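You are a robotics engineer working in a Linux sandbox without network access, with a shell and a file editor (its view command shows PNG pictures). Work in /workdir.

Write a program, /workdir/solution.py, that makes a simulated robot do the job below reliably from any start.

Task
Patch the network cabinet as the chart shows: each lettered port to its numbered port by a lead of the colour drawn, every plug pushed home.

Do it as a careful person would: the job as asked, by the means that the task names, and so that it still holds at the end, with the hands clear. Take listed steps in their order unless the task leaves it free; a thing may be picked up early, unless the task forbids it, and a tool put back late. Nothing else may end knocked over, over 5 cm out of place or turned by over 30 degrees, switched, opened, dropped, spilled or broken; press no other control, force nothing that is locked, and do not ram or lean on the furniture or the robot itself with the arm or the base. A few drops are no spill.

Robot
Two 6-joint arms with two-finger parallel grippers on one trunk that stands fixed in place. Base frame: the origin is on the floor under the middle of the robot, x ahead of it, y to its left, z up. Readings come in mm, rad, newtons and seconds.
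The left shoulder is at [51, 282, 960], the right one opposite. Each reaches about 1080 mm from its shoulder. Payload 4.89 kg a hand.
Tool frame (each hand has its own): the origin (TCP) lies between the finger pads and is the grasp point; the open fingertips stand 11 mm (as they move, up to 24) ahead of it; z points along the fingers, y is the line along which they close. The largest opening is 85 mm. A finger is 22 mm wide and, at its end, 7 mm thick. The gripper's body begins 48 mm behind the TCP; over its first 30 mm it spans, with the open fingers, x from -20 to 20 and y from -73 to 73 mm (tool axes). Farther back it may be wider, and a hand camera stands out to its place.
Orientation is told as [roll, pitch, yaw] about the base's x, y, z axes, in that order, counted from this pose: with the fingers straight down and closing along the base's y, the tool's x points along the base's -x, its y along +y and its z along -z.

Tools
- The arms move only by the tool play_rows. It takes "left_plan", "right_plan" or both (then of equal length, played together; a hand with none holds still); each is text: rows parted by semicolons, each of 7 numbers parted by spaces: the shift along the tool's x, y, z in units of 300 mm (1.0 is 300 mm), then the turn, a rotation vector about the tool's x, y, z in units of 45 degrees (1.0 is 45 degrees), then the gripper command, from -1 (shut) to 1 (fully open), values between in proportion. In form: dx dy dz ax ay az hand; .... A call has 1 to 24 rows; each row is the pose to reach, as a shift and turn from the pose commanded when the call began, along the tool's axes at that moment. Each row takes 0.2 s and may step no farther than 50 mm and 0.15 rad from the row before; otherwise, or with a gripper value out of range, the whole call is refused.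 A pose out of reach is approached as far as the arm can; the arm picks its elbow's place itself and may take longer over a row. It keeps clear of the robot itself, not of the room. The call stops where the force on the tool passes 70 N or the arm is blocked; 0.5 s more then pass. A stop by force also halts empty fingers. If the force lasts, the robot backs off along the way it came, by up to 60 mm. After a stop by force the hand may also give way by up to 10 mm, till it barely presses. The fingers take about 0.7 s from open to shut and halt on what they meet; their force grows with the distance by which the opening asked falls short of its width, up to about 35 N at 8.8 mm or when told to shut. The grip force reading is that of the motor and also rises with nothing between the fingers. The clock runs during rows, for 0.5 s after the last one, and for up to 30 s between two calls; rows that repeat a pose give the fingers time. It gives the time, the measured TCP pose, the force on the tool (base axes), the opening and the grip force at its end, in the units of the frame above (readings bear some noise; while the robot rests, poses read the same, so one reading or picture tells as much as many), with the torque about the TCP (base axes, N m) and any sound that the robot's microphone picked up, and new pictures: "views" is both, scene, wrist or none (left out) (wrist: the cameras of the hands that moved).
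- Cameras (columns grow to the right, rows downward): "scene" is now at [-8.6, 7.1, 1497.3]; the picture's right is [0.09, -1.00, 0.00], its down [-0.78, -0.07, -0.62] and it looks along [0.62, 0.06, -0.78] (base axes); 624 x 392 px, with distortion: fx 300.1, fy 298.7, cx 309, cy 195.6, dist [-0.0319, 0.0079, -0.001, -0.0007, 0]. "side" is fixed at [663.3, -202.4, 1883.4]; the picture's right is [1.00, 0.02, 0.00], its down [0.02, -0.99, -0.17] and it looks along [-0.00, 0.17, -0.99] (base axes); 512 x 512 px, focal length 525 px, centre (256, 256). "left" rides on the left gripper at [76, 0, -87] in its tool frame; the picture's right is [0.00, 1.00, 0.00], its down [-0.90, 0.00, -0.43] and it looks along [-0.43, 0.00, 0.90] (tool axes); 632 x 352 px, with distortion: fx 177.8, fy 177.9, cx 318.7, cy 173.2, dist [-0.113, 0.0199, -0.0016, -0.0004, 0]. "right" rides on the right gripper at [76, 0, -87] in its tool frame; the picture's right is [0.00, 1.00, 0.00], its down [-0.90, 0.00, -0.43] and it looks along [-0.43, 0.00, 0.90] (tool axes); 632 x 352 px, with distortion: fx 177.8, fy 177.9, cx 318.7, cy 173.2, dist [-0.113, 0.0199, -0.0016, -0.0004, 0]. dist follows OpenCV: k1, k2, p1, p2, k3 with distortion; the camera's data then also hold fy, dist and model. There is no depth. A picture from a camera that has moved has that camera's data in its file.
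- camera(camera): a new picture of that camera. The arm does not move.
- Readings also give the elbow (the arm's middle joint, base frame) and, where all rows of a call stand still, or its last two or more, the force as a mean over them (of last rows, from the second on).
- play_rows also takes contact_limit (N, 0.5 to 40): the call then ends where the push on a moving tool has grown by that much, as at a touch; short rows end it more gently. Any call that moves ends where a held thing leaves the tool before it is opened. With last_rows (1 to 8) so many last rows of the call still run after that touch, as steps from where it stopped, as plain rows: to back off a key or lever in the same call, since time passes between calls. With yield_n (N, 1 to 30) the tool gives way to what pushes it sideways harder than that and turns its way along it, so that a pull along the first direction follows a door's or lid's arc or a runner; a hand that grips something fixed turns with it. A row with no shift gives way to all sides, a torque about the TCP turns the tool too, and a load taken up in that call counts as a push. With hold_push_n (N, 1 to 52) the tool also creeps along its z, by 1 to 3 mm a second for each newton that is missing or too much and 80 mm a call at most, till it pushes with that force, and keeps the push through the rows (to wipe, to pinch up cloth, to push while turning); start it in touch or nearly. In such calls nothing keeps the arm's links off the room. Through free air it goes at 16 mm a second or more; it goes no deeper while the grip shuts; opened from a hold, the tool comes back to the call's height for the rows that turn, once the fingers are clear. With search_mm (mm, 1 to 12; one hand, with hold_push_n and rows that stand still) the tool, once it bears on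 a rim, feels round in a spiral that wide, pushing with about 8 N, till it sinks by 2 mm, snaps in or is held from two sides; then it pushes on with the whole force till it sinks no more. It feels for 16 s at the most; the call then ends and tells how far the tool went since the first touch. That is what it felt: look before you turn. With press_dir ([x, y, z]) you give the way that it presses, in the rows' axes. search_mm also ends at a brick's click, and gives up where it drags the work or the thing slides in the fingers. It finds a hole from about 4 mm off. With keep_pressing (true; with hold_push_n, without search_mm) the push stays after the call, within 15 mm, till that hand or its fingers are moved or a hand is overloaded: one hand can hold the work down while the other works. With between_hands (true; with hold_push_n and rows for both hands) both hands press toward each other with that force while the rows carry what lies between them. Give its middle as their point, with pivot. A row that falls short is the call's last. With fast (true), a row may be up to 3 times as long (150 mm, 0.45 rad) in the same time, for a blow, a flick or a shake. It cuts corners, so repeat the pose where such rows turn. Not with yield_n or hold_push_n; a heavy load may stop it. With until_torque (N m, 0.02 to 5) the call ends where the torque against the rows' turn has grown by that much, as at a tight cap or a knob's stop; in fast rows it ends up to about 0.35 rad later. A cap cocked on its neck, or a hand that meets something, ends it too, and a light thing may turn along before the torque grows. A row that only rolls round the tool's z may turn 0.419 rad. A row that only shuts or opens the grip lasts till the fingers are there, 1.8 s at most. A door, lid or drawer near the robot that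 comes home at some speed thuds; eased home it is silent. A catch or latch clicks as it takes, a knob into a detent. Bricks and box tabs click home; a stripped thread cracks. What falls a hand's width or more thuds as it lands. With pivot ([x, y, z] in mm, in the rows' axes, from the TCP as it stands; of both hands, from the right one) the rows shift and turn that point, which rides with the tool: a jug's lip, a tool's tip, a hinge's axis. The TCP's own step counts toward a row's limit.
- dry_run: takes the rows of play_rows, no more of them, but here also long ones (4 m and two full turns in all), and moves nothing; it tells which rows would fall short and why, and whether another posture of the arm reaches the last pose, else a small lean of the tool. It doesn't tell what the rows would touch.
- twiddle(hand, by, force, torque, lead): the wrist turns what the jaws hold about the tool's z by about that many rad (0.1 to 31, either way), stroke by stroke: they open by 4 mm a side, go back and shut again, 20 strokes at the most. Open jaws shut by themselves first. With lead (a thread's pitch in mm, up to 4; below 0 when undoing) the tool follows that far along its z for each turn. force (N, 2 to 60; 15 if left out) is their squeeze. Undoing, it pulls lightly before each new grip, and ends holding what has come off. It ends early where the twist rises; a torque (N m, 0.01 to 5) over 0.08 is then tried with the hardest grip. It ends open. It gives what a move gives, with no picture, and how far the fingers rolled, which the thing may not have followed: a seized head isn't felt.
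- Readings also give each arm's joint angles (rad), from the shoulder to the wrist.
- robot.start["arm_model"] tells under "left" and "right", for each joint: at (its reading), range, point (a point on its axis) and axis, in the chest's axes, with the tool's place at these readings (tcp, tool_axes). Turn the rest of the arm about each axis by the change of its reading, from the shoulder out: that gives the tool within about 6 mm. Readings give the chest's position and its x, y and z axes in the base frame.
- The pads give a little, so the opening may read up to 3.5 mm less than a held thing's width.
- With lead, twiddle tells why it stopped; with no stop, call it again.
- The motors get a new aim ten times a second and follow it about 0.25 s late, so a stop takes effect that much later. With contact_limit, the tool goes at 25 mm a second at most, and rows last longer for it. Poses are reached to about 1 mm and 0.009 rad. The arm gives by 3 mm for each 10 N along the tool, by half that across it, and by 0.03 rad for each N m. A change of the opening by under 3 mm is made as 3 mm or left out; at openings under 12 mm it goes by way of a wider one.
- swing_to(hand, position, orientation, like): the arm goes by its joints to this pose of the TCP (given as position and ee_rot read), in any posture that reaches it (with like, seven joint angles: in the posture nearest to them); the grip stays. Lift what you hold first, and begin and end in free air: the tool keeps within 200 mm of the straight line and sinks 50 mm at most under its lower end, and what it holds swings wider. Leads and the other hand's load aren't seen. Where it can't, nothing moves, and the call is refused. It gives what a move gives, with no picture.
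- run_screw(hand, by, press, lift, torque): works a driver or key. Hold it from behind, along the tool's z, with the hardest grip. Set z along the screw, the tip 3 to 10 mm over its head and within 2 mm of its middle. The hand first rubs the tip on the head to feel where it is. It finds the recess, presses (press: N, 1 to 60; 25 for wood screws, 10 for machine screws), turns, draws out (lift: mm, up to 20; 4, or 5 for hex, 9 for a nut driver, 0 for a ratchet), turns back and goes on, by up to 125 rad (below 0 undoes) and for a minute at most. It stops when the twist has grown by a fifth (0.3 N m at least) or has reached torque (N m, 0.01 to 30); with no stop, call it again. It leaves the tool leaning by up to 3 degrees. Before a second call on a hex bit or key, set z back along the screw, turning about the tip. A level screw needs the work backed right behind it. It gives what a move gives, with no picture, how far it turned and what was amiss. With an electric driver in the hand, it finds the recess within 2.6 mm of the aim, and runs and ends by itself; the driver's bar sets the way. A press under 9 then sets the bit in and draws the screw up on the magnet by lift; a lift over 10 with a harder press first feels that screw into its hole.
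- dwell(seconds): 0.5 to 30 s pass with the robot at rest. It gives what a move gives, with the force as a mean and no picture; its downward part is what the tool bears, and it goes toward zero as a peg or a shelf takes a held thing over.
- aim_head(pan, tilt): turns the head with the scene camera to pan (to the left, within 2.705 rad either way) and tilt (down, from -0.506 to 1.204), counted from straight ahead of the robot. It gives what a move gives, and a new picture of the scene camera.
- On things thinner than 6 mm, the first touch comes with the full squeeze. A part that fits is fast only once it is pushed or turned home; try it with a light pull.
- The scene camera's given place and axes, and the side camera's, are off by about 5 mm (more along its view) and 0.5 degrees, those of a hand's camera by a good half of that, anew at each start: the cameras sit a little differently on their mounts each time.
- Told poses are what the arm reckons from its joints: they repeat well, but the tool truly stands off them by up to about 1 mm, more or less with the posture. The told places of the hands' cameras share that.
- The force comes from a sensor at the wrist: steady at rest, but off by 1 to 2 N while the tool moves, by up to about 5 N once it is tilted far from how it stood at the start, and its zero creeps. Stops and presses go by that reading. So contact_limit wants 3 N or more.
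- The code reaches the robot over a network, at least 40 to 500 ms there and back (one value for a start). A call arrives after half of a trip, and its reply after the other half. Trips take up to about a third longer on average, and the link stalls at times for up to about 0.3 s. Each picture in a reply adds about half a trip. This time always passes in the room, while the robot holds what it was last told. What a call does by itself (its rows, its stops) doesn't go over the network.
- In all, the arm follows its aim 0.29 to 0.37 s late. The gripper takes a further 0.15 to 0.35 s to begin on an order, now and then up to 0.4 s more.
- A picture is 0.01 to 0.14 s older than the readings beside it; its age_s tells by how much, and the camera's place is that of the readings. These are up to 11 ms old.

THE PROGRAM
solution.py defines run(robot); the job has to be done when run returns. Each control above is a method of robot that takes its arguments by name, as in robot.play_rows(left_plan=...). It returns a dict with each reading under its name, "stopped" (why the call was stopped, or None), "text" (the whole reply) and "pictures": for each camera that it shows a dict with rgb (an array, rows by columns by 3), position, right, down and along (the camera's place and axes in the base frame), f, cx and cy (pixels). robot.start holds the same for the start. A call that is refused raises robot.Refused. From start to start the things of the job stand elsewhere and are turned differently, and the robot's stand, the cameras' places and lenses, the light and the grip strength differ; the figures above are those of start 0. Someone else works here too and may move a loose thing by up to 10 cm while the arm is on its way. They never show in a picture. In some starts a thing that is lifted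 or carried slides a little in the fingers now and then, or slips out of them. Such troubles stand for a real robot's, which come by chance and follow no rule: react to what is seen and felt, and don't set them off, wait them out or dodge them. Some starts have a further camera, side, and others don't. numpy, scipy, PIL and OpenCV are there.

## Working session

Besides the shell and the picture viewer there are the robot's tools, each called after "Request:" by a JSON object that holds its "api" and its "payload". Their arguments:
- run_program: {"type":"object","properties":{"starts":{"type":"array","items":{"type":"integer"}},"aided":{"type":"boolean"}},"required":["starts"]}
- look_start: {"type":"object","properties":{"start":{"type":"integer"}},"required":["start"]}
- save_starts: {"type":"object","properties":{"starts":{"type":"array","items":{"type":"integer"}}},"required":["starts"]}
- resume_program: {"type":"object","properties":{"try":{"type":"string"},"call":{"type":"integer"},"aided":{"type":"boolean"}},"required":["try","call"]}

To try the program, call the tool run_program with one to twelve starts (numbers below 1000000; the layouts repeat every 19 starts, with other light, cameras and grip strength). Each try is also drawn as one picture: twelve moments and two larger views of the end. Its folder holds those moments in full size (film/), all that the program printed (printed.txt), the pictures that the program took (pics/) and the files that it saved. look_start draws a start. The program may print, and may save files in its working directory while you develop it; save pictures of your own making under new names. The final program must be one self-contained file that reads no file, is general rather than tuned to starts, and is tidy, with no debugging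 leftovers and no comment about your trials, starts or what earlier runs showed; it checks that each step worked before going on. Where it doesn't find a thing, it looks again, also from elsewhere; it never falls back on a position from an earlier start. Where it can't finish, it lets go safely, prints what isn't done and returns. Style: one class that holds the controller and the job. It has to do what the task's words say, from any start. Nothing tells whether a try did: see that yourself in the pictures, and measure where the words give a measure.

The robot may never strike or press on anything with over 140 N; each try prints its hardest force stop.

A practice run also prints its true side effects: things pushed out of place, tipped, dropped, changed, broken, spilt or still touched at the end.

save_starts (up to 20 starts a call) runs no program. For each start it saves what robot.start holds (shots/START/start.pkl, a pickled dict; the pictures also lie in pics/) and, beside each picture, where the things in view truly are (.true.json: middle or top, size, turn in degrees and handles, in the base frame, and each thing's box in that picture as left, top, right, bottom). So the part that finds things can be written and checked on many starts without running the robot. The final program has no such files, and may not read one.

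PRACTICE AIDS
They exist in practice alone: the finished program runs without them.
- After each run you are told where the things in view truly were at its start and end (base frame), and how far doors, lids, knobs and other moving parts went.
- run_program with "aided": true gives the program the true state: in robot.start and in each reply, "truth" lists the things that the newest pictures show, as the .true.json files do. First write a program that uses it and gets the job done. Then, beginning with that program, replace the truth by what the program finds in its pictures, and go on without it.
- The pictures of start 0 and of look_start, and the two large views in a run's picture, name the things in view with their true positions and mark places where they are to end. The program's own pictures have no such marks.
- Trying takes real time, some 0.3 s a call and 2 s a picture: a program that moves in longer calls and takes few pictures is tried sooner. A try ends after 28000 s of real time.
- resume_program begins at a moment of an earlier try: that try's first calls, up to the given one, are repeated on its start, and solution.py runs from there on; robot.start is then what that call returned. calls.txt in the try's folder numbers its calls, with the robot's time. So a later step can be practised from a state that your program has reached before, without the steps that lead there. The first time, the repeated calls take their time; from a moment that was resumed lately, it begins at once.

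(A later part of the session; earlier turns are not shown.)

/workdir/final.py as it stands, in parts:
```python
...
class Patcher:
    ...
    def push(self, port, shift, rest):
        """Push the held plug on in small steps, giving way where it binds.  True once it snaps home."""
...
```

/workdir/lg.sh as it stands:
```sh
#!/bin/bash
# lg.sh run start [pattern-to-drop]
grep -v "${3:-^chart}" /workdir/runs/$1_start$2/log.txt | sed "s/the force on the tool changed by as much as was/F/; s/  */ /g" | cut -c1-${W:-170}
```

View /tmp/m.png

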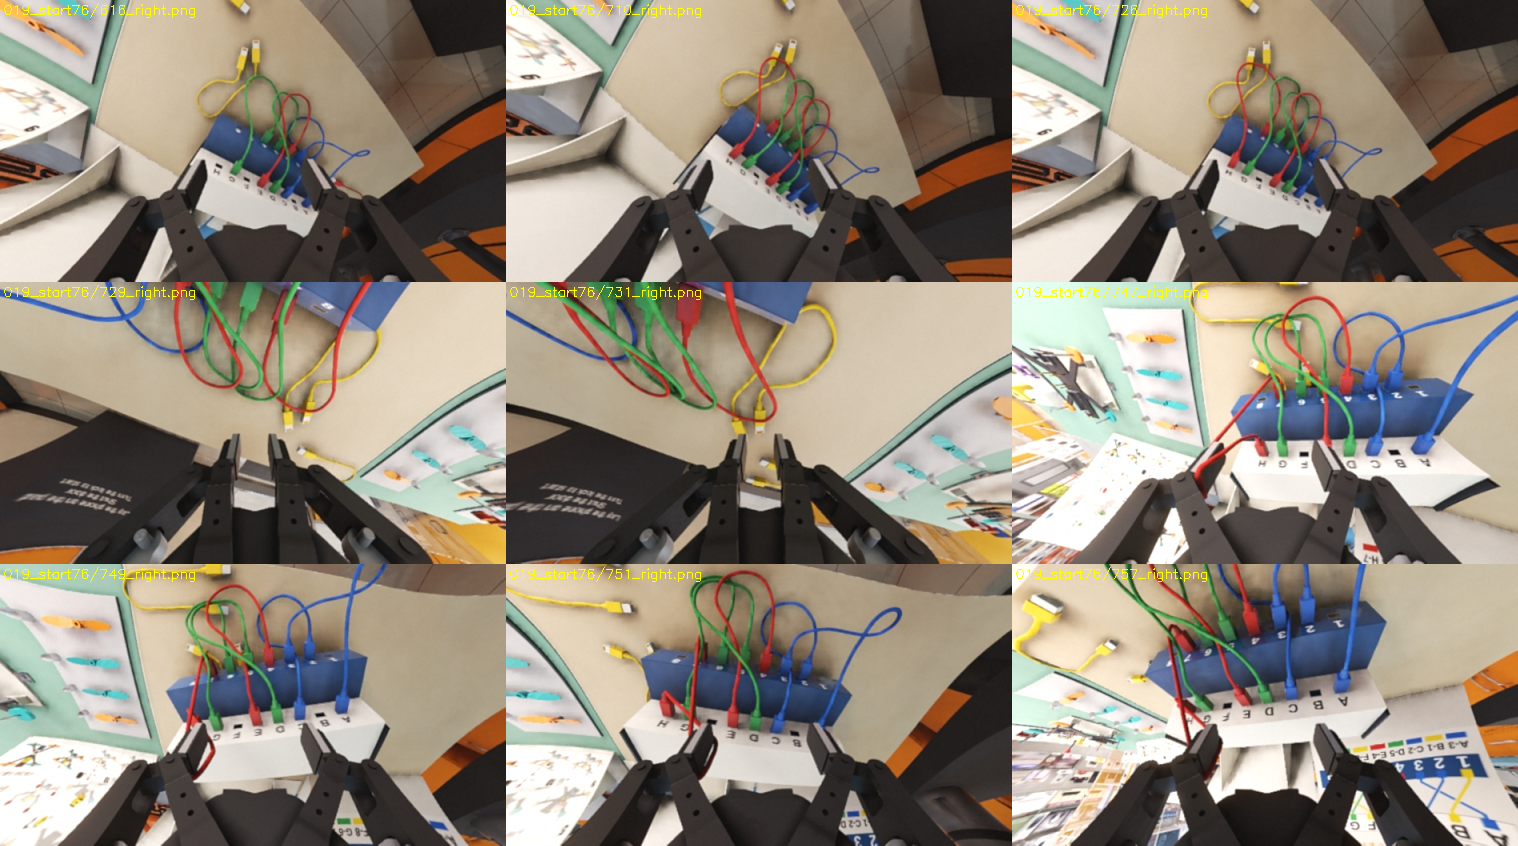

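```bash
cd /workdir && cat > c.sh <<'E'
#!/bin/bash
# c.sh run start from-pattern to-pattern
./lg.sh $1 $2 "^chart\|track\|zone \[\]" | awk -v a="$3" -v b="$4" '$0~a{f=1} f&&$0~b{exit} f' | awk '/pic #/{p=$2; next} /cand/{if($NF=="False")next} {if(p)printf "%s",p; p=""; print}' | sed 's/ push.*\(\[.*\[.*\[.*\)/ push \1/; s/ off \[.*//; s/\. / /g; s/\.0\b//g; s/\[ /[/g; s/\.\]/]/g' | cut -c1-${W:-130} | awk '/LOWER|UPPER|PARK/{printf "\n"} {printf "%s;", $0}'; echo
E
chmod +x c.sh; grep survey runs/019_start76/log.txt | head -1;  ./c.sh 019 76 "plan" "^LOWER 6"
```

```text
survey 5 [4 4 4 4] [(0, -66, 225), (0, -22, 223), (0, 23, -225), (0, 63, -209), (1, -129, -158), (1, -85, -160), (1, 61, 238), (1, 104, 223), (2, -153, 160), (2, -109, 154), (2, -77, 142), (2, -35, 136), (3, -229, -219), (3, -187, -222), (3, -126, -64), (3, -84, -82)]
plan [(1, -1), (2, -1), (3, -1), (4, -1), (5, -1), (6, -1), (7, -1), (0, 1)];
LOWER 1 blue -1 43.2;#11 zone [(3, -126, -65)];#12 cand [-126 -66] 0.78 side -1 (True, 0, 0.01) True; cand [-86 -83] 0.8 side 1 (True, 0, 0.01) True;
PARK yellow [-129 -158 0] 55;#14 fit [-85.7 -82.8 6.9] [-0.01 1.14] roll -0.04; grip 14.1 along -4 skew 0 [-3.4 0 21.2] 0.15 True short 0.1 crowd 0; stage 1 [-129 -158];#15 mate -64 57; !! stop F at [-102 -165 37];#18 cand [-153 160] 0.99 side 1 (True, 0, 0.01) True; cand [-77 141] 0.87 side -1 (True, 0, 0) True;#20 fit [-77.2 142 6.1] [-0 -1.69] roll 0; grip 14.1 along -4 skew 0 [-4.1 0 20.6] 0.15 True short -0.2 crowd 0;#21 inhand [0.11 -0.32] tilt -0 0.3; landed -154 -86 -1.74 1 False; landed -110 -80 -1.74 1 False; landed -46 25 -0.52 1 False; stage -1 [-65 -0];#22 mate 4 39;
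LOWER 1 blue -1 240.6;#25 cand [-62 39] 0.92 side -1 (True, 0, 0) True; cand [-64 -29] 0.9 side 1 (True, 0, 0) True;#27 fit [-63.3 39.4 6.4] [-0.01 0.07] roll 0.04; grip 14.1 along -4 skew 0 [-4.1 0 21.2] 0.15 True short 0.2 crowd 0;#28 inhand [0.51 -0.36] tilt 0.013 0.3; landed -110 -80 -1.74 1 False; landed -154 -87 -1.74 1 False; landed -43 122 -0.34 0.99 0; push [12.4 0.1 0.1] [-10 1 -1] [-0.01 0 ] True;
UPPER 10 336.9;#29 mates [([-42, -43], -0.52, 1, -2.2, 3)];#31 fit [-43 -42.8 7.1] [0.12 -0.53] roll -0; grip 14.1 along -4 skew 0 [-4.6 0 19.9] 0.15 True short 0 crowd 0;#32 inhand [-1.23 -0.76] tilt 0.087 0.72; push [13.4 0.4 -0.2] [-11 -1 -2] [0.03 0 ] True;
LOWER 2 blue -1 399.9;#35 cand [-154 158] 0.94 side 1 (True, 0, 0.01) True; cand [-110 153] 0.94 side -1 (True, 0, 0.01) True;#37 fit [-109.4 154.1 6 ] [0 -1.7] roll 0.04; grip 14.1 along -4 skew 0 [-4.1 0 21 ] 0.15 True short 0.1 crowd 0;#38 inhand [0.35 -0.64] tilt 0.006 0.31; landed -49 113 -0.34 0.97 0.01; push [12.6 0.5 0.2] [-9 0 1] [0 0] True;
UPPER 8 492.8;#39 mates [([-49, -69], -0.52, 0.98, -2, 2)];#41 fit [-49.6 -68.8 5.7] [-0 -0.49] roll 0.01; grip 14.1 along -4 skew 0 [-3.7 0 21 ] 0.15 True short 0.2 crowd 0;#42 inhand [-0.41 -0.44] tilt 0.044 0.7; push [12.7 0.1 -0.1] [-9 -2 -1] [0 0] True;
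LOWER 3 red -1 553.5;#45 cand [61 -207] 1 side 1 (False, 2.24, 0) True;#47 fit [61.6 -208.1 6.6] [-0.01 1.95] roll 0.02; grip 15.2 along -4 skew -0.25 [-4.1 0 25.6] -0.25 False short 0.1 crowd 0; stage 1 [-22 223];#48 mate 14 54; mate -2 -44; !! stop F at [6 225 33];
LOWER 3 red -1 635.1;#51 cand [-65 225] 0.98 side 1 (True, 0, 0) True; cand [-21 223] 0.98 side -1 (True, 0, 0.08) True;#53 fit [-21.5 223.8 6.6] [0 -1.6] roll -0; !! stop F at [-21 231 31]; grip 14.1 along -4 skew 0 [-4 0 25.6] 0.15 True short 4.6 crowd 0.03; stage -1 [-65 -80];#54 mate 0 -36; !! stop F at [-73 -53 31];
LOWER 3 red -1 713.1;#57 cand [-63 -53] 0.98 side -1 (True, 0, 0.01) True; cand [-64 -117] 1 side 1 (True, 0, 0.08) True;#59 fit [-64.4 -53.2 6.3] [0.06 -0.01] roll 0.01; grip 14.1 along -4 skew 0 [-3.8 0 20.5] 0.15 True short -0.5 crowd 0;#60 inhand [1.17 -0.47] tilt -0.063 0.44; landed -50 112 -0.34 1 0; push [13.1 0.4 1 ] [-11 0 0] [0.07 -0.04] True;
UPPER 12 807.4;#61 mates [([-48, -98], -0.52, 1, -1.9, 2)];#63 fit [-49.3 -97.7 6.3] [-0 -0.48] roll 0.06; grip 14.1 along -4 skew 0 [-4 0 21.2] 0.14 True short 0.3 crowd 0;#64 inhand [0.31 -0.89] tilt 0.092 0.74; push [11.3 0.3 -0.1] [-14 -1 0] [0 -0] True;
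LOWER 4 green -1 862;#66 zone [(3, -102, -159)];#67 cand [-118 -205] 0.93 side -1 (False, 0.96, 0.1) True; cand [-100 -159] 0.84 side 1 (True, 0, 0.51) True;#68 cand [-130 -158] 0.99 side -1 (True, 0, 0.09) True; cand [-84 -160] 0.81 side 1 (True, 0.03, 0.49) True;#70 fit [-130.8 -158.2 6.1] [-0.02 1.51] roll 0; !! stop F at [-131 -166 29]; grip 14.1 along -4 skew 0 [-4.3 0 23.7] 0.15 True short 2.7 crowd 0.08;#71 inhand [0.38 -0.42] tilt 0.038 0.46; landed -57 120 -0.17 0.78 0.15; push [11.1 0.4 0.1] [-12 -1 -0] [-0.01 0.03] True;
UPPER 11 965;#72 mates [([-56, -134], -0.17, 0.87, -4.8, 8)];#74 fit [-58 -133.7 9.2] [0.03 -0.28] roll -0.15; grip 14.1 along -4 skew 0 [-3.4 0 20.7] 0.15 True short 0 crowd 0.02;#75 inhand [-0.24 -0.48] tilt 0.026 0.68; push [-3.1 0.1 -0 ] [-11 2 2] [0 0] False; !! stop it sank and bears again, or is held from two sid at [39 15 113]; search [4.6 0.2 1.9] None; push [9.5 0.1 2.2] [-14 1 0] [-0 0.01] True;
LOWER 5 green -1 1038.8;#77 zone [(3, -128, -148), (3, -101, -162)];#78 cand [-127 -148] 0.82 side 1 (True, 0, 0.34) True; cand [-101 -160] 0.79 side -1 (True, 0, 0.02) True;#79 cand [62 239] 0.67 side 1 (True, 0, 0.04) True; cand [104 223] 0.66 side -1 (True, 0, 0.01) True;#81 fit [103.4 221.4 5.9] [-0.01 -1.93] roll 0.03; grip 14.1 along -4 skew 0 [-4.2 0 21.1] 0.15 True short 0.1 crowd 0;#82 inhand [-0.38 -0.4 ] tilt 0.002 0.46; landed -59 82 0.53 0.81 0.14; stage -1 [-187 -222];#83 mate -7 -45; !! stop F at [-215 -226 37];
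LOWER 5 green -1 1168.1;#85 zone [(3, -101, -162), (3, -127, -147)];#86 cand [-102 -163] 0.87 side -1 (True, 0, 0.01) True; cand [-126 -147] 0.77 side 1 (True, 0, 0.23) True;#87 cand [-143 -234] 0.97 side 1 (True, 0.26, 0) True; cand [-213 -220] 0.84 side -1 (True, 0.03, 0.58) True;#89 fit [-143.2 -233.2 5.5] [-0.03 1.29] roll -0.04; grip 14.1 along -4 skew 0 [-3.9 0 19.3] 0 True short -0.1 crowd 0; stage 1 [-66 225];#90 mate 4 32;
LOWER 5 green -1 1250.9;#92 zone [(3, -102, -163), (3, -128, -147)];#93 cand [-101 -163] 0.84 side -1 (True, 0, 0.03) True; cand [-127 -147] 0.84 side 1 (True, 0, 0.27) True;#94 cand [-93 223] 0.84 side 1 (True, 0, 0) True; cand [-35 220] 0.75 side -1 (True, 0, 0.02) True;#96 fit [-34.9 219.7 8.1] [0.16 -1.55] roll 0.01; grip 14.1 along -4 skew 0 [-3.6 0 20 ] 0.16 True short 0.7 crowd 0;#97 inhand [-0.18 -0.42] tilt 0.04 0.44; stage -1 [-187 -222];#98 mate -12 -37; !! stop F at [-215 -225 31];
LOWER 5 green -1 1382.5;#100 zone [(3, -103, -162), (3, -129, -148)];#101 cand [-106 -164] 0.82 side -1 (True, 0, 0.07) True; cand [-128 -148] 0.79 side 1 (True, 0, 0.3) True;#102 cand [-212 -218] 0.92 side -1 (True, 0.03, 0.28) True; cand [-158 -239] 0.97 side 1 (True, 0.32, 0.01) True;#104 fit [-213.3 -219.7 9.7] [0.18 1.29] roll -0.02; !! stop F at [-214 -223 35]; grip 14.1 along -4 skew 0 [-4.4 0 24.9] 0.14 True short 5.2 crowd 0.14; stage -1 [-187 -222];#105 mate -8 -34; !! stop F at [-215 -226 31];
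LOWER 5 green -1 1462.8;#107 zone [(3, -104, -163), (3, -126, -147)];#108 cand [-104 -163] 0.81 side -1 (True, 0, 0.05) True; cand [-126 -147] 0.8 side 1 (True, 0, 0.29) True;#109 cand [-213 -216] 0.94 side -1 (True, 0.03, 0.24) True; cand [-157 -236] 0.96 side 1 (True, 0.26, 0.01) True;#111 fit [-214.8 -217.7 10.3] [0.24 1.31] roll -0.02; !! stop F at [-215 -219 34]; grip 14.1 along -4 skew 0 [-4 0 23.4] 0.13 True short 2.8 crowd 0.1;#112 inhand [0.23 -0.22] tilt 0.006 0.44; landed -42 71 0.35 0.97 0.01; push [12.3 0.4 0.1] [-12 1 -0] [0.01 -0.01] True;
UPPER 14 1564.4;#113 mates [([-32, -117], 0.01, 0.99, -9.2, 10)];#115 fit [-32.5 -117.4 8.2] [0.15 0.01] roll 0; grip 14.1 along -4 skew 0 [-3.7 0 19.9] 0.15 True short 0.3 crowd 0;#116 inhand [-0.58 -1.37] tilt 0.102 0.72; push [11.2 0.2 0.3] [-9 0 0] [0 0] True;
```

```bash
cd /workdir && grep survey runs/019_start85/log.txt | head -1; ./c.sh 019 85 "^LOWER 0" "^check"
```

```text
survey 6 [4 4 4 4] [(0, 31, 258), (0, 75, 263), (0, 78, -239), (0, 120, -228), (1, -90, -218), (1, -46, -208), (1, 132, 252), (1, 162, 222), (2, -112, 136), (2, -69, 134), (2, -67, 204), (2, -24, 197), (3, -166, -170), (3, -118, -176), (3, -12, -210), (3, 30, -217)]

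LOWER 0 yellow 1 444.5;#43 cand [-118 -176] 1 side 1 (True, 0.08, 0) True; cand [-166 -170] 1 side -1 (True, 0.05, 0) True;#45 fit [-117.4 -176.3 6.2] [-0.02 1.82] roll 0.03; grip 14 along -4 skew 0 [-4.3 0 20 ] 0.04 True short 0.7 crowd 0; heard thud;#46 inhand [1.44 0.62] tilt 0.012 0.41; landed -22 108 0.11 0.8 0.06; push [11.8 -0.9 -0.1] [-11 1 0] [0.01 0 ] True;
UPPER 9 540.2;#47 mates [([-24, 214], 0.28, 0.78, -1.8, 6)];#49 fit [-23.1 214.2 6.3] [-0.01 0.3 ] roll -0.02; grip 14 along -4 skew 0 [-3.5 0 22 ] 0.15 True short 0.7 crowd 0;#50 inhand [1.81 0.91] tilt -0.041 0.49; push [11.6 -0.8 -0.2] [-10 -0 1] [0 0] True;
LOWER 4 green -1 586;#53 cand [-40 -169] 0.79 side 1 (True, 0, 0.01) True; cand [-67 -214] 0.59 side -1 (True, 0, 0.03) True;#55 fit [-64.3 -214.2 7.2] [-0.08 -1.38] roll 0.03; grip 14 along -4 skew 0 [-3.7 0 21.8] 0.15 True short 0.8 crowd 0;#56 inhand [-4.45 0.94] tilt 0.071 0.78; stage -1 [31 258];#57 mate 18 98; mate -22 51; !! stop F at [3 262 41];
LOWER 4 green -1 701.1;#60 cand [74 297] 0.52 side 1 (True, 0, 0) True; cand [3 253] 0.45 side -1 (True, 0, 0.01) True;#62 fit [4 252.6 7.4] [-0.09 -1.55] roll -0; !! stop F at [4 259 27]; grip 14 along -4 skew 0 [-3.5 0 22 ] 0.15 True short 0.8 crowd 0;#63 inhand [2.72 0.89] tilt 0.225 0.47; stage -1 [31 258];#64 mate -24 75;
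LOWER 4 green -1 819.1;#67 cand [5 256] 0.52 side -1 (True, 0, 0.01) True; cand [92 300] 0.48 side 1 (True, 0, 0) True;#69 fit [5.3 253.9 7.3] [0.04 -1.55] roll -0.01; grip 14 along -4 skew 0 [-3.9 0 21.8] 0.15 True short 0.7 crowd 0;#70 inhand [1.24 0.25] tilt 0.006 0.49; stage -1 [31 258];#71 mate 19 97; mate -23 76;
LOWER 4 green -1 934.3;#74 cand [92 300] 0.54 side 1 (True, 0, 0.01) True; cand [5 256] 0.49 side -1 (True, 0, 0.01) True;#76 fit [5.9 253.4 7.1] [0.09 -1.54] roll 0; grip 14 along -4 skew 0 [-3.8 0 20.1] 0.16 True short -0.3 crowd 0;#77 inhand [0.26 0.64] tilt 0.071 0.49; stage -1 [31 258];#78 mate -15 67;
LOWER 4 green -1 1053.4;#81 cand [5 256] 0.56 side -1 (True, 0, 0) True; cand [86 292] 0.52 side 1 (True, 0, 0.01) True;#83 fit [5.1 254.9 7.7] [0.13 -1.52] roll -0.02; grip 14 along -4 skew 0 [-3.9 0 19.8] 0.17 True short 0 crowd 0;#84 inhand [0.12 0.76] tilt 0.035 0.54; push [10.6 -0.6 1.5] [-8 1 1] [0 0] True;
UPPER 11 1136.1;#85 mates [];#86 mates [([-35, -19], -0.24, 0.68, -99, 47), ([-177, -26], -2.86, 0.38, -99, 58)];#88 fit [-35.5 -20.8 7.4] [0.06 -0.25] roll -0.11; !! stop F at [-83 -9 27]; grip 3.2 along -46 skew 0 [-45.1 0 27.9] 0.15 False short 1.8 crowd 0.1; !! stop F at [-81 -8 64]; !! stop F at [-80 -8 68]; !! stop F at [-80 -13 68];
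UPPER 11 1169.3;#89 mates [];#90 mates [([-31, -14], -0.41, 0.48, -11.7, 35), ([-73, 5], 0.11, 0.42, -11.4, 37)];#92 fit [-35.5 -15.1 14 ] [0.18 -0.25] roll 0.83; !! stop F at [-42 -29 53]; grip 20.9 along -4 skew 0 [-5 0 41.9] 0.12 True short 19.9 crowd 0.22;
UPPER 11 1190.7;#93 mates [];#94 mates [([-74, 4], 0.11, 0.45, -11.5, 36), ([-29, -13], -0.41, 0.46, -12, 36)];#96 fit [-38.7 -12.9 15.7] [0.11 -0.18] roll -0.52; !! stop F at [-41 -0 57]; grip 21.2 along -4 skew 0 [-3.1 0 43 ] 0.14 True short 20.8 crowd 0.32;
UPPER 11 1212.6;#97 mates [];#98 mates [([-81, 4], 0.11, 0.43, -11, 36), ([-31, -10], -0.59, 0.44, -11.6, 36)];#100 fit [-34 -12.4 14.2] [0.01 -0.2 ] roll -0.61; !! stop F at [-81 -3 37]; grip 0 along -46 skew 0 [-45.2 0 29.4] 0.16 False short 3.3 crowd 0.11;
UPPER 11 1238.2;#101 mates [];#102 mates [([-28, -14], -0.41, 0.52, -11, 33), ([-76, 2], 0.11, 0.37, -11.1, 38)];#104 fit [-28.2 -13 7.5] [-0.05 -0.12] roll -0.01; !! stop F at [-36 -12 34]; grip 21.6 along -4 skew 0 [-4 0 28.5] 0.15 True short 7.6 crowd 0.31;
UPPER 11 1260.5;#105 mates [([-28, -5], 0.11, 0.39, -8.4, 34)];#107 not there;
UPPER 11 1270.8;#108 mates [];#109 mates [];#110 mates [([-58, 1], -0.07, 0.54, -16.5, 39)];#112 not there;
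UPPER 11 1286.7;#113 mates [];#114 mates [];#115 mates [([-59, -0], -0.07, 0.58, -17.9, 40)];#117 not there;
```

```bash
cd /workdir && wc -l src/* && ls
```

```text
   61 src/p0_head.py
  122 src/p1_geom.py
   67 src/p2_chart.py
   47 src/p3_cab.py
   69 src/p4_ports.py
  184 src/p5_plugs.py
  142 src/p6_arm.py
   40 src/p7_plan.py
  709 src/p9_job.py
 1441 total
build.sh
c.sh
cabs.pkl
crop.py
dev.py
devsol.py
dl.py
ed.py
ev.sh
ex.py
far.pkl
final.py
fit.pkl
ins.py
lg.sh
lib0.py
mont.py
p5_trail.py.bak
pc.py
pics
pk.py
plugs.pkl
pm.py
prr.py
runs
scen_drag.py
scen_far.py
scen_pin.py
scen_torque.py
shots
sm.py
solution.py
src
src_009
src_010
src_013
src_019
start0
t1.py
t10.py
t11.py
t12.py
t13.py
t14.py
t15.py
t16.py
t17.py
t17b.py
t18.py
t19.py
t2.py
t20.py
t21.py
t22.py
t23.py
t24.py
t25.py
t26.py
t27.py
t3.py
t4.py
t5.py
t6.py
t7.py
t8.py
t9.py
top.py
tri.py
v
vis.py
```

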